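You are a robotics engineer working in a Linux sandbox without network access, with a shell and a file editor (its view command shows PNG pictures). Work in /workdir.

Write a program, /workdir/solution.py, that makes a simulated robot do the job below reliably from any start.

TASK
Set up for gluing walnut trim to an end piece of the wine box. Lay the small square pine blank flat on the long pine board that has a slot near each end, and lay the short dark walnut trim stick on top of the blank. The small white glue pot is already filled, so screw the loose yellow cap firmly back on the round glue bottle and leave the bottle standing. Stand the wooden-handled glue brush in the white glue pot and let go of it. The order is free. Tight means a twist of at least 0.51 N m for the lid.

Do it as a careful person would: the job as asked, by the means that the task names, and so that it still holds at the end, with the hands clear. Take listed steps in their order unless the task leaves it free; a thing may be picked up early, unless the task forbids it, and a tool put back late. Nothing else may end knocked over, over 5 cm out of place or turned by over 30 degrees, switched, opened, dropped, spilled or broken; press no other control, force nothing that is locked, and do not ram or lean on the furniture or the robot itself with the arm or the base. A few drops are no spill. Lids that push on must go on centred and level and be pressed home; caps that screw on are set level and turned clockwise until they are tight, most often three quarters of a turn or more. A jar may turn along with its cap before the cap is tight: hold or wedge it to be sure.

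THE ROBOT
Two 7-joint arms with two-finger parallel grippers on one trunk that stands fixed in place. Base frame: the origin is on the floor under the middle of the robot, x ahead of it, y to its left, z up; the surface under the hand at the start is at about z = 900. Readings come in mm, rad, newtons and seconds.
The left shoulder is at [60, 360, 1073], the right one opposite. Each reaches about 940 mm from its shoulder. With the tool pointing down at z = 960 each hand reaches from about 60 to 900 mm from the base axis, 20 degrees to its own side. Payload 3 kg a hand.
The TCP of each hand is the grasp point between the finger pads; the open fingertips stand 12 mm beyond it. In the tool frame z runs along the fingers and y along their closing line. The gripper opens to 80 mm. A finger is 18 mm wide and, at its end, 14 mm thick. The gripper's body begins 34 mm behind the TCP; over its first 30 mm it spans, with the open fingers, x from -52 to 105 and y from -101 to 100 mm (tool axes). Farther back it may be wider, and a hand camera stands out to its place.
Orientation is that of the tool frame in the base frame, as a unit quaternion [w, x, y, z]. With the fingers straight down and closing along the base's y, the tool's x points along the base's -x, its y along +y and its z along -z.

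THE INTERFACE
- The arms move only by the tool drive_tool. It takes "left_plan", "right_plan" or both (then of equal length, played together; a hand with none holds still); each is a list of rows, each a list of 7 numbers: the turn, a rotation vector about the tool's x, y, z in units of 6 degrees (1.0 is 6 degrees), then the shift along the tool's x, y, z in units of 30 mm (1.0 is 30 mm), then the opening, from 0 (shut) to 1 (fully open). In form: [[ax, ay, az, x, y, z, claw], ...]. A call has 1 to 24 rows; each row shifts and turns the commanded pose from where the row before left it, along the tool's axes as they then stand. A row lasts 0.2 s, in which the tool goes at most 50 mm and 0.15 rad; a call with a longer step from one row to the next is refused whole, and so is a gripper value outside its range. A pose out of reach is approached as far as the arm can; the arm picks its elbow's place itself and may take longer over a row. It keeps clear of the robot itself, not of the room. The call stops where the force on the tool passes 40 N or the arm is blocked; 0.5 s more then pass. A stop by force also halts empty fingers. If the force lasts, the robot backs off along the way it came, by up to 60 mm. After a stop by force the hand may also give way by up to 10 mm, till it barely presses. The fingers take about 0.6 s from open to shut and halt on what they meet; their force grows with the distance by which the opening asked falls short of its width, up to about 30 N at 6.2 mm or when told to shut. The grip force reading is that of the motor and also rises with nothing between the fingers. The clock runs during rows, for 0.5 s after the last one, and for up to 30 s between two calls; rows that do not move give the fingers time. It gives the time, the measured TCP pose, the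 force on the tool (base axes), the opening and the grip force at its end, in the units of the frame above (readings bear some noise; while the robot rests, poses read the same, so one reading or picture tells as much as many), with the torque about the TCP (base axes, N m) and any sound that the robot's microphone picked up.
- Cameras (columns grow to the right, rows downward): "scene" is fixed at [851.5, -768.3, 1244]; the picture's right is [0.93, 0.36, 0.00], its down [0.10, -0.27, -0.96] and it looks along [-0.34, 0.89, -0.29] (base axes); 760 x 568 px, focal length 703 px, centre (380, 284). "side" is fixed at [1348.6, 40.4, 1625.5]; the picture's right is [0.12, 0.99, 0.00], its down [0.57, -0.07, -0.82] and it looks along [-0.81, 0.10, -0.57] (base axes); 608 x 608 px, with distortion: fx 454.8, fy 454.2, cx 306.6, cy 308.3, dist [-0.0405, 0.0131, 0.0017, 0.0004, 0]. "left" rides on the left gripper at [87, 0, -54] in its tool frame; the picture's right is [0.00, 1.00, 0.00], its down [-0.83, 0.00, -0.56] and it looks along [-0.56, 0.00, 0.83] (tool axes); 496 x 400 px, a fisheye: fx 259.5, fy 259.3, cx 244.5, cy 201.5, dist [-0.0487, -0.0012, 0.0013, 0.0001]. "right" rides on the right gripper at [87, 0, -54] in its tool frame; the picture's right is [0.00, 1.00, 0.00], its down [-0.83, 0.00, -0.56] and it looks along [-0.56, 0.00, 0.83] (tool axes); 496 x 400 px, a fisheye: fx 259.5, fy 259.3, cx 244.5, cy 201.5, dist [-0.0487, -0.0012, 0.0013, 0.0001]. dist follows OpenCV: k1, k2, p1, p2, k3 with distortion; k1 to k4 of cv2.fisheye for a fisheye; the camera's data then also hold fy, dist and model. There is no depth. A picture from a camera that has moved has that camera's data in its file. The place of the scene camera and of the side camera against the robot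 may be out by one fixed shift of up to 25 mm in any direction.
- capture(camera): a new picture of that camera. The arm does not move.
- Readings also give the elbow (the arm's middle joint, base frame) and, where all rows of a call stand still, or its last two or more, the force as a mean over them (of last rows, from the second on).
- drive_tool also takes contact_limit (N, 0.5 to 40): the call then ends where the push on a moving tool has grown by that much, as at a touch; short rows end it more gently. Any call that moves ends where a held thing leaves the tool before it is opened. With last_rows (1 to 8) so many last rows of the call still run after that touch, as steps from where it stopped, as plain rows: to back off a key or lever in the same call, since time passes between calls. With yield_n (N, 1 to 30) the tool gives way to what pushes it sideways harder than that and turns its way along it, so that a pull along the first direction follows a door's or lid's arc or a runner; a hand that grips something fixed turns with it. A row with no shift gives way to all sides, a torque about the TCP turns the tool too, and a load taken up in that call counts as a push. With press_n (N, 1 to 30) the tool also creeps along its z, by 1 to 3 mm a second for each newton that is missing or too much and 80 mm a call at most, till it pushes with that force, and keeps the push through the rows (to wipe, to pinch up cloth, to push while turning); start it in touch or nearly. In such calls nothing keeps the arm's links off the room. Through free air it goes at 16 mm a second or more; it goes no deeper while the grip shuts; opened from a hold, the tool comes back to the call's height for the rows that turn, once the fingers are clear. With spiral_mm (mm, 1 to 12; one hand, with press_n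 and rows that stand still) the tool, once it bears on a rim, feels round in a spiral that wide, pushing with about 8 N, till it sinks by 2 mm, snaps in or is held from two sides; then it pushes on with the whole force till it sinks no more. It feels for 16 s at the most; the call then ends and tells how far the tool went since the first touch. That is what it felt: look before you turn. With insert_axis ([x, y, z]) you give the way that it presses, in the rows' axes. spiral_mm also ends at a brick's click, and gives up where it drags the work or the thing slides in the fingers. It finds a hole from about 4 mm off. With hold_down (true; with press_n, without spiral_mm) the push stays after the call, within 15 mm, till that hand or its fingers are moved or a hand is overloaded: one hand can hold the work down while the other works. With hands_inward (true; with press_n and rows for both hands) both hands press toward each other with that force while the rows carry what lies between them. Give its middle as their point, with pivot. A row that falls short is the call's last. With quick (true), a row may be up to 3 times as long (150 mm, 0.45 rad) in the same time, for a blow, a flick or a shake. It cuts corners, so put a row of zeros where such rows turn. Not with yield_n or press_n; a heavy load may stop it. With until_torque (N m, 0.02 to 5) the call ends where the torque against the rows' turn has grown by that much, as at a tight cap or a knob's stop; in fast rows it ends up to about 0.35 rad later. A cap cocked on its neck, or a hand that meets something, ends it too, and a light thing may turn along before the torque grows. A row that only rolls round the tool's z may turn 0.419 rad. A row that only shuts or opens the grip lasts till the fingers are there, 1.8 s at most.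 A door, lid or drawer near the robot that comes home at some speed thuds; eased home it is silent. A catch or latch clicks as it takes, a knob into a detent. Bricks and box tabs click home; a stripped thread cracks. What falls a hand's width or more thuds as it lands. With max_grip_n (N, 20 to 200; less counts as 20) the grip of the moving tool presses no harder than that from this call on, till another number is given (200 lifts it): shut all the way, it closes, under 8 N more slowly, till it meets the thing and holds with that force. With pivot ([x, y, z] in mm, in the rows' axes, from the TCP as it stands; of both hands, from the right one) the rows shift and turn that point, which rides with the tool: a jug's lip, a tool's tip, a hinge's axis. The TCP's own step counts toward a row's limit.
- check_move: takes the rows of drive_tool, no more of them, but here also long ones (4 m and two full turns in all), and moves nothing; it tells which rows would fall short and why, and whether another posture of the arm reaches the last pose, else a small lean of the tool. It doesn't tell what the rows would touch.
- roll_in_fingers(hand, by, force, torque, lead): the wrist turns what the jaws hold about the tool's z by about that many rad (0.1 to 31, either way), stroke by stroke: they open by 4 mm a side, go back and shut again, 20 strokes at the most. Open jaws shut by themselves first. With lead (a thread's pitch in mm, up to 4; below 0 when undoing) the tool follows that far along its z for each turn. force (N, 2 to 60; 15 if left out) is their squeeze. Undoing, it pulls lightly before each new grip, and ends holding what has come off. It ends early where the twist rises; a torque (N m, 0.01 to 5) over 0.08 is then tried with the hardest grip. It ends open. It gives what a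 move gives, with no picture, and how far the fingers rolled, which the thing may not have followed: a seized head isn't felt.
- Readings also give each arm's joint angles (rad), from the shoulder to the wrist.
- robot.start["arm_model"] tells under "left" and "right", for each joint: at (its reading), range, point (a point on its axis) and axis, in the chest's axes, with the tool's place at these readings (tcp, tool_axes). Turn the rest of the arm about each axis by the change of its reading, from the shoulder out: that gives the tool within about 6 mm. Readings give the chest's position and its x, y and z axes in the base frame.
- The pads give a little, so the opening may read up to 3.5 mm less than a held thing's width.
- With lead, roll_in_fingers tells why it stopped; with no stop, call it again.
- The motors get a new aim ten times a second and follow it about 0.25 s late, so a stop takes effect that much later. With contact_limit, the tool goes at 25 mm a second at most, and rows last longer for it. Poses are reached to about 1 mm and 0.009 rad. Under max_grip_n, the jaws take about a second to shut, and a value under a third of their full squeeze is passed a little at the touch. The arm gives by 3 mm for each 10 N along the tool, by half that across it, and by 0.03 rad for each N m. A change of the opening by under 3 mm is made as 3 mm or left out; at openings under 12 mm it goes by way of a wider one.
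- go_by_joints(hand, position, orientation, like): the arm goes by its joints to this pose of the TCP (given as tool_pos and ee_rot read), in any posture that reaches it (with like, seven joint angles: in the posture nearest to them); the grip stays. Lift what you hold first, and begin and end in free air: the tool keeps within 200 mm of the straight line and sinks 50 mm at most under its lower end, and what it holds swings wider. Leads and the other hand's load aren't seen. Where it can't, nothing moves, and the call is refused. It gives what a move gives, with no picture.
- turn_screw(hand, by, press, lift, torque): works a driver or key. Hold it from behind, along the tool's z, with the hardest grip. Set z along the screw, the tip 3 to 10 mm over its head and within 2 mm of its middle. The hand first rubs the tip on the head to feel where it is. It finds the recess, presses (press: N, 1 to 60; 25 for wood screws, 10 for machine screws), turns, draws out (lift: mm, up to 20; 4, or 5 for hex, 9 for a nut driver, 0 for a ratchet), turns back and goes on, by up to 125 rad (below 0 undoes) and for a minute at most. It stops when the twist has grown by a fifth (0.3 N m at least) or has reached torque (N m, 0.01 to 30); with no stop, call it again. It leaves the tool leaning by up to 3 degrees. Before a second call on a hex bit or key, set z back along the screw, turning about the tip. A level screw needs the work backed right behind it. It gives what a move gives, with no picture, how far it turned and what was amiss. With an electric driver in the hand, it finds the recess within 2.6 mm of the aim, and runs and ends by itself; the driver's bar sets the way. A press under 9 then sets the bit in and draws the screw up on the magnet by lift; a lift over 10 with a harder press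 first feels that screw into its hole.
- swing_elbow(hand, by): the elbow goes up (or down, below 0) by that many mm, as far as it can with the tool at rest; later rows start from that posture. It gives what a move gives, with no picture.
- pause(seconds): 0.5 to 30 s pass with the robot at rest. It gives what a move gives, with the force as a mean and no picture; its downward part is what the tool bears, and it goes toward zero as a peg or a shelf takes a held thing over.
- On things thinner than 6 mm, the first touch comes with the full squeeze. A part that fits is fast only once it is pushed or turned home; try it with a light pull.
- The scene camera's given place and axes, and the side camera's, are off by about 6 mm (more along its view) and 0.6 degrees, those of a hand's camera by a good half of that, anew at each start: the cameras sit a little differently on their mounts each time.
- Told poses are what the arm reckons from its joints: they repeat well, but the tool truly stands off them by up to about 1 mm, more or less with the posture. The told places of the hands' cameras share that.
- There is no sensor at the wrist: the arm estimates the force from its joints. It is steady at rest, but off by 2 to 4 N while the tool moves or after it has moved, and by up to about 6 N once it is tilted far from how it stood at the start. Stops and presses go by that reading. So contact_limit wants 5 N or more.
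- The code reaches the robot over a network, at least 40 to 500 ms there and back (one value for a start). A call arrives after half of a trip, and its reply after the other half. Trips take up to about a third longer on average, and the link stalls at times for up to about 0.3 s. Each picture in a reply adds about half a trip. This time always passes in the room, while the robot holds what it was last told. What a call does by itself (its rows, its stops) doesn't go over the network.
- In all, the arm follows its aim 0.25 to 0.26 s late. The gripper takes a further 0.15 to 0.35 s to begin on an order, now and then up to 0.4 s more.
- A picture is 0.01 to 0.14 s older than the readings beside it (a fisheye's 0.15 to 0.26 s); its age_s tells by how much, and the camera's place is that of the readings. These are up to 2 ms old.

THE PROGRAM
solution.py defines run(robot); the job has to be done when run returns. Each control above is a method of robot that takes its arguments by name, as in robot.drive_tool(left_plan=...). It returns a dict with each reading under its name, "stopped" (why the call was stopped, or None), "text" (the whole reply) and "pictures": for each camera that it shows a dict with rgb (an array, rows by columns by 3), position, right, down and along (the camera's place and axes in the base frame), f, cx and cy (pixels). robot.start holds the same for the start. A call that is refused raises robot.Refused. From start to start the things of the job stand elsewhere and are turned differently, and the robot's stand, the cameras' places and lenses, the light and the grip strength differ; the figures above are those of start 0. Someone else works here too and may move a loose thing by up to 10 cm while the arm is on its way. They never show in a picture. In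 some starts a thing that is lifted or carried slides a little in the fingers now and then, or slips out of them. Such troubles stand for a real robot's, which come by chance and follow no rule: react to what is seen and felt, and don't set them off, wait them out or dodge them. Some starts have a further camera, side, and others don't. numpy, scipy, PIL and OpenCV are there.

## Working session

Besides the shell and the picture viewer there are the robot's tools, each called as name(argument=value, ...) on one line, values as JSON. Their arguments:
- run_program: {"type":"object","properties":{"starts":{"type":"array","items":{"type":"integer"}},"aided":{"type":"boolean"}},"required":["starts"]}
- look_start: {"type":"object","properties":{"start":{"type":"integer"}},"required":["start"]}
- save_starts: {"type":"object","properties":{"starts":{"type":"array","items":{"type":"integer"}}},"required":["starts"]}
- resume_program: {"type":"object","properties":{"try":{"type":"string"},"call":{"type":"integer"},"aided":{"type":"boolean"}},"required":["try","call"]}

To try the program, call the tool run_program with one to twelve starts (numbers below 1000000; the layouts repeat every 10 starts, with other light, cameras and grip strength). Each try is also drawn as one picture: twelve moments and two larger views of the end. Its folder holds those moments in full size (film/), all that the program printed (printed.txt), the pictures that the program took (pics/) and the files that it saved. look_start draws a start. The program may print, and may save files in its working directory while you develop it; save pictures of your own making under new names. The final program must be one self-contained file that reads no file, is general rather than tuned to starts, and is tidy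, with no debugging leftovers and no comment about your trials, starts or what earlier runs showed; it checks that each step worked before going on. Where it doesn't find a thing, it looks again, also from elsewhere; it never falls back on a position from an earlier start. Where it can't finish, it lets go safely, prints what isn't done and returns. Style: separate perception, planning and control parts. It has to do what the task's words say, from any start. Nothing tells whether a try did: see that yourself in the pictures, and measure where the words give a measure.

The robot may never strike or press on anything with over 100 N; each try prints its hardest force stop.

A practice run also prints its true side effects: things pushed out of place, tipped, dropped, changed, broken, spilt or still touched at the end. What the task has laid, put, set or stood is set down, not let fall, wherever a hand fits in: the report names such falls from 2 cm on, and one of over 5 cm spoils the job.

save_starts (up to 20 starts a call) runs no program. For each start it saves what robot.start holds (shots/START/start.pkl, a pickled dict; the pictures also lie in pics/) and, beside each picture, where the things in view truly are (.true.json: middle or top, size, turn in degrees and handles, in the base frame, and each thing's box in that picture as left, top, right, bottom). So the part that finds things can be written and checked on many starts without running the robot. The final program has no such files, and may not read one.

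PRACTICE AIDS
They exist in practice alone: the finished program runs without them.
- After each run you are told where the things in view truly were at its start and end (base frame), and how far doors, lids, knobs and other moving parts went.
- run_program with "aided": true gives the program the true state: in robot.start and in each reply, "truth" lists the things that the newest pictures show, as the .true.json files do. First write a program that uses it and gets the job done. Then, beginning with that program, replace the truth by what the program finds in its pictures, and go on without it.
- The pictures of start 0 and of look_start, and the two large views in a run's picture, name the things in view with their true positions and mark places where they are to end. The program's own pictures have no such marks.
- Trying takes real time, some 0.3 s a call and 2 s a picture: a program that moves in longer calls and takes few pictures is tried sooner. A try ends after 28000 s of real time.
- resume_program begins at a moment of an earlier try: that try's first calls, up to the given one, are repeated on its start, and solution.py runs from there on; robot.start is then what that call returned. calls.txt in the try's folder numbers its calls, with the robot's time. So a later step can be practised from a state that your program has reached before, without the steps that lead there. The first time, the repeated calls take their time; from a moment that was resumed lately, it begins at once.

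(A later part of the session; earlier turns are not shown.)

View /tmp/a.png

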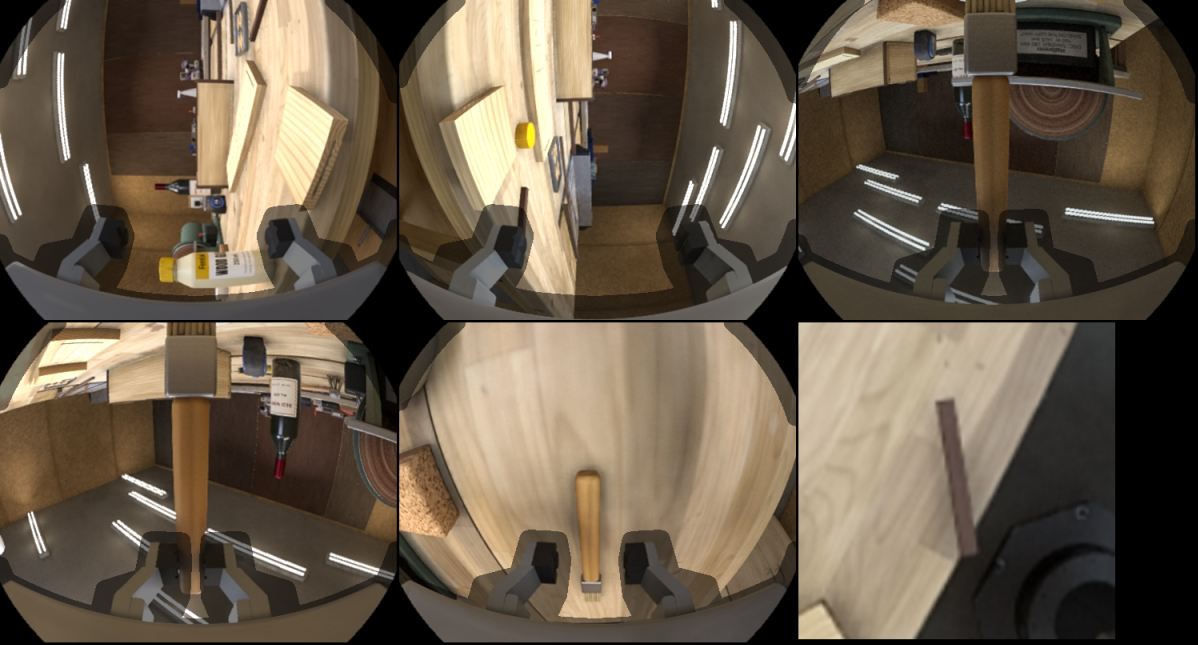

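```bash
cd /workdir/dev; wc -l p*.py dbg.py st.py lib.py why.py; cat p0_base.py p1_view.py p2_bench.py
```

```text
   112 p0_base.py
   188 p1_view.py
   113 p2_bench.py
   213 p3_things.py
   109 p4_body.py
   234 p5_plan.py
   296 p6_ways.py
   115 p7_rig.py
   274 p8_worker.py
   329 p9_job.py
    68 dbg.py
    21 st.py
    11 lib.py
    36 why.py
  2119 total
"""Sets up for gluing: blank on the board, trim on the blank, cap on the bottle, brush in the pot.

The file has four parts: perception (pictures to places), planning (places to motions),
control (motions to robot calls) and the job (the steps, their checks and retries).
Lengths are in mm, angles in degrees unless they are joint angles.
"""
import itertools
from contextlib import contextmanager
from dataclasses import dataclass, field, replace
from functools import partial
from typing import Callable

import cv2
import numpy as np
from scipy import ndimage, optimize
from scipy.spatial.transform import Rotation

HANDS = ("left", "right")
UP = np.array([0.0, 0.0, 1.0])
BENCH = 900.0


class Trouble(Exception):
    """A step went otherwise than planned."""


def other(hand):
    return HANDS[1 - HANDS.index(hand)]


def unit(vector):
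    return np.asarray(vector, float) / np.linalg.norm(vector)


def heading(degrees):
    return np.array([np.cos(np.radians(degrees)), np.sin(np.radians(degrees)), 0.0])


def bearing(vector):
    return float(np.degrees(np.arctan2(vector[1], vector[0])))


def wrap(degrees, period=360.0):
    return (degrees + period / 2) % period - period / 2


def turn(axis, degrees):
    return Rotation.from_rotvec(unit(axis) * np.radians(degrees)).as_matrix()


def at_height(point, z):
    return np.array([point[0], point[1], z], float)


@dataclass(frozen=True)
class Pose:
    """A place and an orientation, whose axes are the columns of R."""
    p: np.ndarray
    R: np.ndarray

    @staticmethod
    def facing(point, z, x):
        z = unit(z)
        x = unit(x - z * (x @ z))
        return Pose(np.asarray(point, float), np.column_stack([x, np.cross(z, x), z]))

    @staticmethod
    def down(point, yaw, lean=0.0):
        """Fingers down, the camera looking towards `yaw`; `lean` swings the fingers to the camera's side."""
        return Pose(np.asarray(point, float), Pose.facing(point, -UP, -heading(yaw)).R @ turn([0, 1, 0], lean))

    def __matmul__(self, inner):
        return Pose(self.p + self.R @ inner.p, self.R @ inner.R)

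    def inverse(self):
        return Pose(-self.R.T @ self.p, self.R.T)

    def carry(self, points):
        return np.asarray(points, float) @ self.R.T + self.p

    def local(self, points):
        return (np.asarray(points, float) - self.p) @ self.R

    def shifted(self, by):
        return Pose(self.p + by, self.R)

    def raised(self, by):
        return self.shifted(UP * by)

    def backed(self, by):
        return self.shifted(-self.R[:, 2] * by)

    def swung(self, axis, degrees, about=None):
        about = self.p if about is None else about
        rotation = turn(axis, degrees)
        return Pose(about + rotation @ (self.p - about), rotation @ self.R)

    def gap(self, to):
        """The distance and the angle to another pose."""
        cosine = (np.trace(self.R.T @ to.R) - 1) / 2
        return float(np.linalg.norm(to.p - self.p)), float(np.degrees(np.arccos(np.clip(cosine, -1, 1))))

    def line_to(self, to, step, angle_step):
        """Evenly spaced poses from just after this one up to the other."""
        distance, angle = self.gap(to)
        count = max(1, int(np.ceil(max(distance / step, angle / angle_step))))
        shares = np.arange(1, count + 1) / count
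        whole = Rotation.from_matrix(self.R.T @ to.R).as_rotvec()
        turns = Rotation.from_rotvec(shares[:, None] * whole).as_matrix()
        return [Pose(self.p + share * (to.p - self.p), self.R @ part) for share, part in zip(shares, turns)]


# ---------------------------------------------------------------- perception: cameras

CAMERA = Pose.facing([87.0, 0.0, -54.0], [-0.559, 0.0, 0.829], np.array([0.0, 1.0, 0.0]))


def corners(low, high):
    return np.array(list(itertools.product(*zip(low, high))), float)


@dataclass(frozen=True)
class Grid:
    """Level square cells; an array on the grid is indexed [x, y]."""
    origin: np.ndarray
    cell: float
    shape: tuple

    @staticmethod
    def between(low, high, cell):
        low = np.floor(np.asarray(low[:2]) / cell) * cell
        return Grid(low, cell, tuple(np.ceil((np.asarray(high[:2]) - low) / cell).astype(int) + 1))

    @staticmethod
    def around(point, radius, cell):
        return Grid.between(np.asarray(point[:2]) - radius, np.asarray(point[:2]) + radius, cell)

    def points(self, z):
        xy = np.moveaxis(np.indices(self.shape, np.float32), 0, -1) * self.cell + self.origin.astype(np.float32)
        return np.dstack([xy, np.full(self.shape, z, np.float32)])

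    def point(self, index, z=BENCH):
        return at_height(self.origin + np.asarray(index) * self.cell, z)

    def index(self, points):
        return (np.asarray(points)[..., :2] - self.origin) / self.cell

    def read(self, array, points, outside=0.0):
        index = np.moveaxis(self.index(points), -1, 0)
        return ndimage.map_coordinates(array, index, order=0, cval=outside)


LIGHT, PINE, WALNUT, YELLOW, ORANGE, GREY = range(6)


def ramp(values, start, end):
    return np.clip((values - start) / (end - start), 0, 1)


def colour_cues(rgb, clear):
    """Brightness and the likeness to five colours, all judged against the bench's wood in the same picture."""
    red, green, blue = np.moveaxis(np.log(cv2.GaussianBlur(rgb, None, 0.6) + 6), -1, 0)
    light, warmth, redness = (red + green) / 2, red - blue, red - green
    wood = clear & (warmth > 0.14) & (warmth < 0.5) & (light > 4.8)
    wood = wood if wood.sum() > 500 else clear
    light, warmth, redness = (plane - np.median(plane[wood]) for plane in (light, warmth, redness))
    return np.array([light,
                     light + 2 * warmth - redness,
                     ramp(-light, 0.15, 0.6) * ramp(redness, -0.01, 0.06),
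                     ramp(warmth - 2.5 * redness, 0.1, 0.45),
                     ramp(warmth, 0.08, 0.33) * ramp(redness, 0.02, 0.08) * ramp(light, -0.7, -0.4),
                     ramp(-warmth, 0.03, 0.2) * ramp(light, -0.7, -0.45)])


class View:
    """One picture of a hand's fisheye camera. `mounts` holds each camera's offset from its told place."""

    def __init__(self, hand, picture, opening, mounts):
        self.hand, self.mounts = hand, mounts
        axes = np.column_stack([picture["right"], picture["down"], picture["along"]])
        self.told = Pose(np.array(picture["position"], float), Rotation.from_matrix(axes).as_matrix())
        self.focal = np.array([picture["f"], picture["fy"]], np.float32)
        self.middle = np.array([picture["cx"], picture["cy"]], np.float32)
        self.lens = np.array(picture["dist"], float)
        self.rgb = np.asarray(picture["rgb"], np.float32)
        self.clear = self.unhidden(opening)
        self.cues = colour_cues(self.rgb, self.clear > 0)

    @property
    def pose(self):
        return self.told @ self.mounts[self.hand]

    def image_of(self, local):
        radius = np.hypot(local[..., 0], local[..., 1]) + 1e-6
        angle = np.arctan2(radius, local[..., 2])
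        bent = angle * np.polyval([*self.lens[::-1], 1.0], np.minimum(angle, 1.5) ** 2)
        return (local[..., :2] * (bent / radius)[..., None] * self.focal + self.middle).astype(np.float32)

    def project(self, points):
        return self.image_of(self.pose.local(points))

    def unhidden(self, opening):
        """The pixels inside the lens's circle that the gripper does not cover."""
        mask = np.zeros(self.rgb.shape[:2], np.uint8)
        cv2.circle(mask, tuple(int(v) for v in self.middle), int(1.02 * self.focal[0]), 1, -1)
        half = opening / 2
        for side in (np.array([1, 1, 1]), np.array([1, -1, 1])):
            tip = corners([-9, half, -10], [9, half + 16, 12]) * side
            root = corners([-10, half + 8, -36], [12, half + 31, -20]) * side
            for part in (tip, np.vstack([tip[::2], root])):
                cv2.fillConvexPoly(mask, cv2.convexHull(self.image_of(CAMERA.local(part)).astype(np.int32)), 0)
        body = self.image_of(CAMERA.local([[15, y, -34] for y in range(-120, 121, 10)]))
        cv2.fillPoly(mask, [np.vstack([body, [[2000, 2000], [-2000, 2000]]]).astype(np.int32)], 0)
        return cv2.erode(mask, cv2.getStructuringElement(cv2.MORPH_ELLIPSE, (21, 21)))

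    def hide(self, points):
        """Leaves out the pixels covered by a body with these outer points."""
        hull = cv2.convexHull(self.project(points).astype(np.int32))
        cv2.fillConvexPoly(self.clear, hull, 0)
        cv2.polylines(self.clear, [hull], True, 0, 12)

    def sample(self, points, cue=None):
        """The colours, or one cue, at these points in space, and whether they are seen."""
        pixels = self.project(points)
        flat = pixels.reshape(-1, pixels.shape[-2], 2)
        values = cv2.remap(self.rgb if cue is None else self.cues[cue], flat, None, cv2.INTER_LINEAR)
        seen = cv2.remap(self.clear, flat, None, cv2.INTER_NEAREST) > 0
        return values.reshape(pixels.shape[:-1] + values.shape[2:]), seen.reshape(pixels.shape[:-1])


def grain(view, grid, fine=2.0, coarse=9.0):
    """The view laid on the bench's plane with only its local pattern left, and where it is seen."""
    rgb, seen = view.sample(grid.points(BENCH))
    weight = seen.astype(np.float32)
    light = np.log(rgb.mean(2) + 8) * weight

    def blurred(image, width):
        sigma = width / grid.cell
        return cv2.GaussianBlur(image, None, sigma) / (cv2.GaussianBlur(weight, None, sigma) + 1e-4)

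    pattern = (blurred(light, fine) - blurred(light, coarse)) * weight
    return pattern / np.sqrt(blurred(pattern ** 2, coarse) + 0.006 ** 2), seen


def shared_marks(first, second, patterns):
    """Pairs of places on the bench's plane at which two views show the same mark."""
    (grid_a, image_a, seen_a), (grid_b, image_b, seen_b) = patterns[first], patterns[second]
    half, slack, pairs = 14, 12, []
    for i, j in itertools.product(*(range(half, n - half, 20) for n in grid_a.shape)):
        k, l = np.round(grid_b.index(grid_a.point((i, j)))).astype(int)
        patch = np.s_[i - half:i + half + 1, j - half:j + half + 1]
        field_ = np.s_[k - half - slack:k + half + slack + 1, l - half - slack:l + half + slack + 1]
        if min(k, l) < half + slack or k + half + slack >= grid_b.shape[0] or l + half + slack >= grid_b.shape[1]:
            continue
        if not (seen_a[patch].all() and seen_b[field_].all()):
            continue
        score = cv2.matchTemplate(image_b[field_], image_a[patch], cv2.TM_CCOEFF_NORMED)
        m, n = np.unravel_index(score.argmax(), score.shape)
        if score[m, n] < 0.65 or not (0 < m < 2 * slack and 0 < n < 2 * slack):
            continue
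        slopes = np.gradient(score[m - 1:m + 2, n - 1:n + 2])
        bend = -np.array([[*(np.diff(score[m - 1:m + 2, n], 2)), np.gradient(slopes[0], axis=1)[1, 1]],
                          [np.gradient(slopes[0], axis=1)[1, 1], *(np.diff(score[m, n - 1:n + 2], 2))]])
        if np.linalg.eigvalsh(bend)[0] > 0.03:
            peak = np.array([m, n]) - slack + np.linalg.solve(bend, [slopes[0][1, 1], slopes[1][1, 1]])
            pairs.append((grid_a.point((i, j)), grid_b.point(np.array([k, l]) + peak)))
    return pairs


def calibrate(views, mounts):
    """Sets each camera's offset on its mount so that all views agree on the bench's grain."""
    patterns = []
    for view in views:
        grid = Grid.around(view.pose.p, 380, 2.0)
        patterns.append((grid, *grain(view, grid)))
    sights = []
    for pair in itertools.combinations(range(len(views)), 2):
        if np.linalg.norm(views[pair[0]].pose.p - views[pair[1]].pose.p) < 520:
            marks = shared_marks(*pair, patterns)
            if marks:
                sights.append([(views[n], views[n].pose.local(places)) for n, places in zip(pair, zip(*marks))])

    def offsets(numbers):
        return {hand: Pose(part[:3], Rotation.from_rotvec(part[3:] / 500).as_matrix())
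                for hand, part in zip(HANDS, numbers.reshape(2, 6))}

    def misfit(numbers):
        trial = offsets(numbers)

        def landing(view, rays):
            pose = view.told @ trial[view.hand]
            rays = rays @ pose.R.T
            return pose.p[:2] + rays[:, :2] * (BENCH - pose.p[2]) / rays[:, 2:]

        return np.concatenate([(landing(*a) - landing(*b)).ravel() for a, b in sights] + [numbers / 5])

    numbers = np.zeros(12)
    for scale in (4.0, 1.5, 0.6):
        numbers = optimize.least_squares(misfit, numbers, loss="cauchy", f_scale=scale).x
    mounts.update(offsets(numbers))
# ---------------------------------------------------------------- perception: the bench and its clutter

SURVEY_HEIGHT = 1340.0
TALLEST = 1225.0


def plane_warp(grid, eye, z, to_grid, to_eye):
    """The map between the cells in which two eyes, looking at the bench's plane, see a point at height z."""
    near = (eye[2] - z) / (eye[2] - BENCH)
    far = (to_eye[2] - BENCH) / (to_eye[2] - z)
    start = to_eye[:2] + (eye[:2] + (grid.origin - eye[:2]) * near - to_eye[:2]) * far
    scale, (row, column) = near * far * grid.cell / to_grid.cell, to_grid.index(start)
    return np.array([[scale, 0, column], [0, scale, row]])


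def warped(image, warp, grid, border=0.0, flags=cv2.INTER_LINEAR):
    return cv2.warpAffine(image, warp, grid.shape[::-1], flags=flags | cv2.WARP_INVERSE_MAP, borderValue=border)


def surface_heights(views):
    """Plane-sweep stereo: for each view, the greatest height at which each ray may meet a surface (NaN if unsure),
    and whether that height is the only one that fits."""
    eyes = [view.pose.p for view in views]
    grids = [Grid.around(eye, 440, 3.0) for eye in eyes]
    patterns = [grain(view, grid, 2.2, 10.0)[0] for view, grid in zip(views, grids)]
    levels = SURVEY_HEIGHT - 1 / (1 / (SURVEY_HEIGHT - BENCH) + 2.6e-5 * np.arange(-3, 80))
    results = []
    for eye, grid, pattern in zip(eyes, grids, patterns):
        gaps = np.linalg.norm(np.array(eyes) - eye, axis=1)
        partners = [n for n in np.argsort(gaps) if 60 < gaps[n] < 430][:7]
        scores = np.zeros((len(levels), *grid.shape), np.float32)
        for level, z in enumerate(levels):
            top = [np.zeros(grid.shape, np.float32) for _ in range(3)]
            for n in partners:
                partner = warped(patterns[n], plane_warp(grid, eye, z, grids[n], eyes[n]), grid)
                score = np.minimum(cv2.blur(pattern * partner, (11, 11)), 1.0)
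                for rank in range(3):
                    top[rank], score = np.maximum(top[rank], score), np.minimum(top[rank], score)
            scores[level] = sum(top) / 3 + 0.08 * (abs(z - BENCH) < 1)
        best, likeliest = scores.max(0), levels[scores.argmax(0)]
        highest = levels[::-1][(scores[::-1] > 0.75 * best).argmax(0)]
        sure = highest < likeliest + 10
        height = np.where(sure, likeliest, highest).astype(np.float32)
        height[(best < 0.42) | (height < BENCH - 7)] = np.nan
        results.append((eye, grid, height, np.where(sure, height, np.nan).astype(np.float32)))
    return results


@dataclass(frozen=True)
class Bench:
    """`front` lies on the front edge with x inward; `bare` and `heights` tell what stands in each cell."""
    front: Pose
    grid: Grid
    bare: np.ndarray
    heights: np.ndarray

    def depth(self, points):
        return (np.asarray(points) - self.front.p) @ self.front.R[:, 0]

    def whole(self, cell):
        top = self.grid.points(BENCH)[self.bare]
        return Grid.between(top.min(0) - 40, top.max(0) + 40, cell)


def front_edge(views, top):
    """The straight side of the bench's top that faces the robot, from points on the top."""
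    def support(inward):
        depths = top @ heading(inward)
        nearest = np.percentile(depths, 0.3)
        return (depths < nearest + 25).sum() * (nearest > 0)

    inward = max(range(-120, 121), key=support)
    frame = Pose(at_height(heading(inward) * np.percentile(top @ heading(inward), 0.3), BENCH), turn(UP, inward))
    reach = frame.local(top)
    along = np.arange(*np.percentile(reach[reach[:, 0] < 40, 1], [2, 98]), 8.0)
    across = np.arange(-30.0, 70.0)
    lines = frame.carry(np.dstack([*np.meshgrid(across, along), np.zeros((len(along), len(across)))]))
    found = []
    for view in views:
        rgb, seen = view.sample(lines)
        step = ndimage.gaussian_filter1d(rgb[..., 0] * 2 - rgb[..., 2], 1.5, axis=1, order=1)
        good = seen.all(1) & (np.linalg.norm((lines[:, 0] - view.pose.p)[:, :2], axis=1) < 380)
        found += zip(along[good], across[step.argmax(1)[good]])
    along, across = np.array(found).T
    line = [0.0, np.median(across)]
    for scale in (5.0, 1.0):
        line = optimize.least_squares(lambda k: np.polyval(k, along) - across, line, loss="cauchy", f_scale=scale).x
    return frame @ Pose(np.array([line[1], 0.0, 0.0]), turn(UP, -np.degrees(np.arctan(line[0]))))


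def map_bench(views):
    """Carves away the space that rays pass through on their way to a surface; what is left may be solid."""
    surfaces = surface_heights(views)
    eyes = np.array([eye for eye, *_ in surfaces])
    grid = Grid.between(eyes.min(0) - 400, eyes.max(0) + 400, 5.0)
    levels = np.arange(BENCH + 6, 1140, 6.0)
    passed, met = np.zeros((2, len(levels), *grid.shape), np.uint8)
    for eye, own_grid, *maps in surfaces:
        for level, z in enumerate(levels):
            warp = plane_warp(grid, UP * 1e9, z, own_grid, eye)
            highest, sure = (warped(heights, warp, grid, np.nan, cv2.INTER_NEAREST) for heights in maps)
            passed[level] += highest < z - 2
            met[level] += np.abs(sure - z) < 5
    free = passed >= 2
    heights = np.where(free.any(0), levels[free.argmax(0)] - 6, TALLEST)
    solid = (met >= 2) & (met > passed)
    heights = np.maximum(heights, (solid * levels[:, None, None]).max(0))
    parts, _ = ndimage.label(ndimage.binary_opening((heights == BENCH) & (passed[0] >= 2), iterations=2))
    if not parts.any():
        raise Trouble("the bench is not in sight")
    bare = parts == np.bincount(parts.ravel())[1:].argmax() + 1
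    front = front_edge(views, grid.points(BENCH)[bare])
    return Bench(front, grid, bare & (front.local(grid.points(BENCH))[..., 0] > 0), heights)
```

```bash
cd /workdir/dev; cat p3_things.py p4_body.py
```

```text
# ---------------------------------------------------------------- perception: the things of the job

SIZES = {"blank": (90.0, 100.0, 18.0), "board": (360.0, 100.0, 18.0), "trim": (110.0, 12.0, 10.0),
         "brush": (160.0, 19.0, 11.0), "bottle": (58.0, 58.0, 168.0), "cap": (40.0, 40.0, 20.0),
         "pot": (72.0, 72.0, 40.0), "capped bottle": (58.0, 58.0, 172.0), "upright brush": (24.0, 24.0, 160.0)}
ROUND = ("bottle", "cap", "pot", "capped bottle", "upright brush")
WIDTHS = {"blank": 18.0, "trim": 12.0, "brush": 14.0, "cap": 40.0, "bottle": 36.0, "capped bottle": 40.0}
POT_FLOOR = 4.0


@dataclass(frozen=True)
class Thing:
    """`foot` is the middle of the underside; the brush's yaw points to its bristles.

    `score` tells how well its edges matched the pictures, `sighted` what share of them was in view."""
    name: str
    foot: np.ndarray
    yaw: float = 0.0
    score: float = 0.0
    sighted: float = 0.0

    @property
    def size(self):
        return np.array(SIZES[self.name])

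    @property
    def frame(self):
        return Pose(self.foot, turn(UP, self.yaw))

    @property
    def top(self):
        return self.foot + UP * self.size[2]

    def distance(self, points):
        """From points to the thing's surface; below zero inside it."""
        beyond = np.abs(self.frame.local(points) - UP * self.size[2] / 2) - self.size / 2
        if self.name in ROUND:
            radial = np.linalg.norm((points - self.foot)[..., :2], axis=-1) - self.size[0] / 2
            beyond = np.stack([radial, beyond[..., 2]], -1)
        return np.linalg.norm(np.maximum(beyond, 0), axis=-1) + np.minimum(beyond.max(-1), 0)


@dataclass(frozen=True)
class Edge:
    """Points along an edge of a thing, in its frame; inside, `cue` is higher than outside by `contrast` at least.

    Where the side under the edge faces the camera and looks alike, the outline lies `drop` lower."""
    points: np.ndarray
    normals: np.ndarray
    cue: int
    contrast: float
    drop: float = 0.0


def straight(start, end, z, *looks):
    """The inside is on the left, seen from above."""
    start, end = at_height(start, z), at_height(end, z)
    count = int(np.clip(np.linalg.norm(end - start) / 7, 3, 14))
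    shares = (np.arange(count)[:, None] + 0.8) / (count + 0.6)
    return Edge(start + shares * (end - start), np.tile(unit(np.cross(end - start, UP)), (count, 1)), *looks)


def rectangle(first, last, width, z, *looks):
    ends = [(first, -width / 2), (last, -width / 2), (last, width / 2), (first, width / 2)]
    return [straight(a, b, z, *looks) for a, b in zip(ends, ends[1:] + ends[:1])]


def circle(radius, z, *looks):
    thirds = np.array([heading(angle) for angle in range(0, 360, 12)]).reshape(3, -1, 3)
    return [Edge(normals * radius + UP * z, normals, *looks) for normals in thirds]


OUTLINES = {
    "board": rectangle(-180, 180, 100, 18, LIGHT, 0.1)
    + [straight((x, -side), (x, side), 18, LIGHT, 0.12) for x, side in ((161, 30), (-161, -30))],
    "blank": rectangle(-45, 45, 100, 18, PINE, 0.12),
    "trim": rectangle(-55, 55, 12, 10, WALNUT, 0.5, 10)[::2] + rectangle(-55, 55, 12, 10, LIGHT, -0.3, 10)[1::2],
    "brush": rectangle(-80, 28, 14, 6, ORANGE, 0.5) + rectangle(28, 52, 19, 9, GREY, 0.5)[1::2],
    "bottle": circle(15.3, 168, LIGHT, -0.4),
    "cap": circle(19.6, 20, YELLOW, 0.5, 20),
    "capped bottle": circle(19.6, 172, YELLOW, 0.4, 20),
    "pot": circle(35.5, 40, GREY, 0.5)}
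HALF_TURN_ALIKE = ("board", "blank", "trim")
SURE = {"board": 0.7, "bottle": 0.7, "pot": 0.48, "cap": 0.6, "brush": 0.6, "trim": 0.7, "blank": 0.72, "capped bottle": 0.5}


def blend(views, points, cue, whole_rows=False):
    """A cue at points in space as the nearer views see it; NaN where none does."""
    total, weights = np.zeros((2, *points.shape[:-1]), np.float32)
    for view in views:
        total, weights = add_sight(total, weights, view, points, cue, whole_rows)
    return np.where(weights > 0, total / np.maximum(weights, 1e-12), np.nan)


def add_sight(total, weights, view, points, cue, whole_rows):
    values, seen = view.sample(points, cue)
    rays = view.pose.p - points
    weight = seen * (rays[..., 2] * 200 / (rays ** 2).sum(-1)) ** 3
    if whole_rows:
        weight = np.broadcast_to(weight.min(1, keepdims=True), weight.shape)
    return total + weight * values, weights + weight


def verdict(edge_scores):
    """One score from those of the edges: the weakest counts as much as all the others."""
    return (np.mean(edge_scores, 0) + np.min(edge_scores, 0)) / 2


def candidates(views, name, grid, base):
    """The places on the grid where the thing's outline fits, the best first."""
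    edges = OUTLINES[name]
    planes = {}
    for key in {(edge.cue, edge.points[0, 2]) for edge in edges}:
        plane = blend(views, grid.points(base + key[1]), key[0]).astype(np.float32)
        planes[key] = np.pad(plane, 90, constant_values=np.nan)

    def shifted(plane, point):
        i, j = np.round(point[:2] / grid.cell).astype(int) + 90
        return plane[i:i + grid.shape[0], j:j + grid.shape[1]]

    period = 180 if name in HALF_TURN_ALIKE else 360
    best, yaws = np.full((2, *grid.shape), -1.0)
    for yaw in [0] if name in ROUND else np.arange(0, period, 450 / SIZES[name][0]):
        scores, R = [], turn(UP, yaw)
        for edge in edges:
            plane = planes[edge.cue, edge.points[0, 2]]
            steps = [(shifted(plane, point - 3 * normal) - shifted(plane, point + 3 * normal)) / edge.contrast
                     for point, normal in zip(edge.points @ R.T, edge.normals @ R.T)]
            scores.append(np.nan_to_num(np.clip(steps, -0.5, 1), nan=0.3).mean(0))
        score = verdict(scores)
        yaws[score > best] = yaw
        best = np.maximum(best, score)
    peaks = np.argwhere(best == ndimage.maximum_filter(best, 9))
    peaks = sorted(map(tuple, peaks), key=lambda peak: -best[peak])[:300]
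    return [Thing(name, grid.point(peak, base), yaws[peak], best[peak]) for peak in peaks]


def profiles(views, thing, offsets):
    """For each edge, its cue across each of its points, in units of its contrast; NaN where it is hidden."""
    frame, found = thing.frame, []
    for edge in OUTLINES[thing.name]:
        points, normals = frame.carry(edge.points), edge.normals @ frame.R.T
        total, weights = np.zeros((2, len(points), len(offsets)))
        for view in views:
            facing = ((view.pose.p - points) * normals).sum(1) > 0
            lines = (points - UP * edge.drop * facing[:, None])[:, None] + offsets[:, None] * normals[:, None]
            total, weights = add_sight(total, weights, view, lines, edge.cue, True)
        found.append(np.where(weights > 0, total / np.maximum(weights, 1e-12), np.nan) / edge.contrast)
    return found


def fit(views, thing, reach=5.0):
    """Moves a thing by up to `reach` until its outline lies on the pictures' edges, and scores the match."""
    edges = OUTLINES[thing.name]
    points, normals = (np.vstack(part) for part in zip(*((edge.points, edge.normals) for edge in edges)))
    arm = np.linalg.norm(points[:, :2], axis=1).max()
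    levers = np.column_stack([normals[:, :2], np.cross(points, normals)[:, 2] / arm])
    for span in (reach, reach / 3, 0.6):
        offsets = np.arange(-2 * span - 3, 2 * span + 3.01, 0.25)
        slope = -ndimage.gaussian_filter1d(np.vstack(profiles(views, thing, offsets)), 4, axis=1, order=1) * 16
        merit = np.nan_to_num(slope / (1 + np.abs(slope)))
        steps = np.linspace(-span, span, 13)
        moves = np.array(list(itertools.product(steps, steps, [0] if thing.name in ROUND else steps)))
        across = (moves @ levers.T - offsets[0]) / 0.25
        rows = np.broadcast_to(np.arange(len(points)), across.shape)
        x, y, spin = moves[ndimage.map_coordinates(merit, [rows, across], order=1).sum(1).argmax()]
        thing = replace(thing, foot=thing.frame.carry([x, y, 0]), yaw=thing.yaw + np.degrees(spin / arm))
    steps = [np.clip(profile[:, 0] - profile[:, 1], -0.5, 1) for profile in profiles(views, thing, np.array([-2.2, 2.2]))]
    seen = [step[np.isfinite(step)] for step in steps]
    scores = [step.mean() for step in seen if len(step) > 1]
    return replace(thing, score=float(verdict(scores)) if scores else 0.0, sighted=len(scores) / len(edges))


def certain(thing, margin=0.0):
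    return thing.sighted > 0.65 and thing.score >= SURE[thing.name] + margin


def supports(things, thing):
    """The flat things under a thing's middle that it could rest on."""
    flat = {"board": (), "blank": ("board",)}.get(thing.name, ("board", "blank"))
    return tuple(name for name in flat
                 if name in things and things[name].distance(at_height(thing.foot, things[name].top[2] - 1)) < 0)


def plausible(thing, others, bench):
    """Whether the thing would rest on something there, without being inside another."""
    level = max([BENCH] + [others[name].top[2] for name in supports(others, thing)])
    beside = [each for each in others.values() if each.top[2] > level + 2 and each.foot[2] < thing.top[2] - 2]
    return (abs(level - thing.foot[2]) < 2 and bench.depth(thing.foot) > 0
            and all(each.distance(at_height(thing.foot, each.foot[2] + 5)) > thing.size[:2].min() / 2 - 8 for each in beside))


def search(views, name, grid, others, bench):
    """The best match for a thing anywhere on the grid, on the bench or on the flat things among the others."""
    flat = [others[each] for each in ("board", "blank") if each in others and name in WIDTHS]
    found = [Thing(name, np.zeros(3))]
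    for base in {BENCH} | {each.top[2] for each in flat}:
        guesses = (guess for guess in candidates(views, name, grid, base) if plausible(guess, others, bench))
        found += [fit(views, guess) for guess in itertools.islice(guesses, 6)]
    return max(found, key=lambda thing: thing.score * (thing.sighted > 0.65))


def handle_shows(view, pot):
    """Whether the brush's handle rises straight out of the pot, as a bar of its colour."""
    sideways = unit(np.cross(UP, view.pose.p - pot.foot))
    across, heights = np.meshgrid(np.arange(-36.0, 37.0), np.arange(70.0, 155.0, 3.0))
    colour, seen = view.sample(pot.foot + across[..., None] * sideways + heights[..., None] * UP, ORANGE)
    rows = seen.all(1)
    if rows.sum() < 12:
        return False
    bar = ndimage.uniform_filter1d(colour[rows], 7, axis=1)
    contrast = np.clip((bar[:, 14:-14] - np.maximum(bar[:, :-28], bar[:, 28:])) / 0.4, 0, 1)
    return contrast.mean(0).max() > 0.5
# ---------------------------------------------------------------- planning: the robot's body

def box_skin(low, high, spacing):
    """Points all over the faces of a box."""
    ticks = [np.linspace(a, b, int(np.ceil((b - a) / spacing)) + 1) for a, b in zip(low, high)]
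    points = np.array(list(itertools.product(*ticks)))
    return points[((points == low) | (points == high)).any(1)]


def with_radius(points, radius):
    return np.column_stack([points, np.full(len(points), float(radius))])


PALM = with_radius(np.vstack([
    box_skin([-20, -100, -50], [20, 100, -34], 22), box_skin([-30, -100, -100], [30, 100, -62], 30),
    box_skin([-52, -20, -82], [-32, 20, -46], 22), box_skin([80, -13, -76], [106, 13, -44], 16),
    box_skin([-22, -88, -150], [22, 88, -120], 45), np.linspace([30, 0, -90], [80, 0, -62], 4)]), 2)
FINGER = np.vstack([box_skin([-9, 0, -8], [9, 14, 12], 10), corners([-10, 8, -30], [10, 26, -20])])


def hand_balls(opening):
    """The gripper as balls (x, y, z, radius) in the tool frame."""
    finger = FINGER + [0, opening / 2, 0]
    return np.vstack([PALM, with_radius(finger, 0), with_radius(finger * [1, -1, 1], 0)])


class Arm:
    """Kinematics of one arm, for many postures at once, and its links as balls."""

    def __init__(self, model, chest):
        self.at = np.array(model["at"])
        self.low, self.high = np.array(model["range"]).T
        self.points = chest.carry(model["point"])
        self.axes = np.array([chest.R @ unit(axis) for axis in model["axis"]])
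        self.tool = chest @ Pose(np.array(model["tcp"]), Rotation.from_matrix(np.array(model["tool_axes"]).T).as_matrix())
        self.skews = np.array([np.cross(np.eye(3), axis) for axis in self.axes])
        self.shoulder = self.points[0]
        self.links, self.balls = self.link_balls()

    def link_balls(self):
        shoulder, _, upper, elbow, wrist, _, flange = self.points
        _, pitch, _, bend, twist, flex, _ = self.axes
        fore = twist * np.sign(twist @ (wrist - elbow))
        flex = flex * -np.sign(shoulder[1])
        back = -self.tool.R[:, 2]
        rods = [(0, shoulder - 330 * UP, shoulder - 120 * UP, 78),
                (1, shoulder - 65 * pitch, shoulder + 65 * pitch, 68),
                (2, shoulder, upper, 66),
                (3, elbow - 55 * bend, elbow + 55 * bend, 62),
                (4, wrist - 370 * fore, wrist - 240 * fore, 62),
                (5, wrist - 220 * fore + 40 * flex, wrist - 130 * fore + 85 * flex, 45),
                (5, wrist - 130 * fore + 85 * flex, wrist + 75 * flex, 50),
                (6, wrist - 10 * flex, wrist + 20 * flex, 54),
                (6, flange + 35 * back, flange + 150 * back, 52)]
        links, balls = [], []
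        for link, start, end, radius in rods:
            count = int(np.ceil(np.linalg.norm(end - start) / 45)) + 1
            links += [link] * count
            balls.append(with_radius(np.linspace(start, end, count), radius))
        return np.array(links), np.vstack(balls)

    def frames(self, postures):
        """How each link has turned and shifted since the model's posture."""
        turns = np.tile(np.eye(3), (len(postures), 8, 1, 1))
        shifts = np.zeros((len(postures), 8, 3))
        for i, (skew, point) in enumerate(zip(self.skews, self.points)):
            angle = (postures[:, i] - self.at[i])[:, None, None]
            turns[:, i + 1] = turns[:, i] @ (np.eye(3) + np.sin(angle) * skew + (1 - np.cos(angle)) * (skew @ skew))
            shifts[:, i + 1] = shifts[:, i] + (turns[:, i] - turns[:, i + 1]) @ point
        return turns, shifts

    def tools(self, turns, shifts):
        return turns[:, 7] @ self.tool.p + shifts[:, 7], turns[:, 7] @ self.tool.R

    def pose(self, posture):
        p, R = self.tools(*self.frames(posture[None]))
        return Pose(p[0], R[0])

    def link_centres(self, turns, shifts):
        return np.einsum("nkij,kj->nki", turns[:, self.links], self.balls[:, :3]) + shifts[:, self.links]

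    def slack(self, postures):
        """How far the joints are from their stops."""
        return np.minimum(postures - self.low, self.high - postures).min(-1)

    def solve(self, places, axes, postures, rounds, tidy=True):
        """Damped least squares towards tool poses; gives the postures and the error left.

        Without `tidy` the joints move as little as they can, as the robot's own do along a straight line."""
        middle, half = (self.low + self.high) / 2, (self.high - self.low) / 2
        for left in range(rounds, -1, -1):
            turns, shifts = self.frames(postures)
            p, R = self.tools(turns, shifts)
            twist = Rotation.from_matrix(axes @ R.transpose(0, 2, 1)).as_rotvec()
            error = np.hstack([(places - p) / 300, twist])
            if not left:
                return postures, 300 * np.linalg.norm(error, axis=1)
            spins = np.einsum("nkij,kj->nki", turns[:, :7], self.axes)
            levers = p[:, None] - np.einsum("nkij,kj->nki", turns[:, :7], self.points) - shifts[:, :7]
            jacobian = np.concatenate([np.cross(spins, levers) / 300, spins], 2)
            drift = (tidy and left > 3) * (-0.3 * ((postures - middle) / half) ** 5 - postures * [0, 0, 0.04, 0, 0, 0, 0])
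            wanted = error - np.einsum("nkj,nk->nj", jacobian, drift)
            normal = jacobian.transpose(0, 2, 1) @ jacobian + 0.002 * np.eye(6)
            step = (jacobian @ np.linalg.solve(normal, wanted[..., None]))[..., 0] + drift
            step *= np.minimum(1, 0.4 / (np.abs(step).max(1, keepdims=True) + 1e-9))
            postures = np.clip(postures + step, self.low + 0.04, self.high - 0.04)


STAND = with_radius(np.linspace([-190, 0, 760], [-190, 0, 1600], 21), 45)
```

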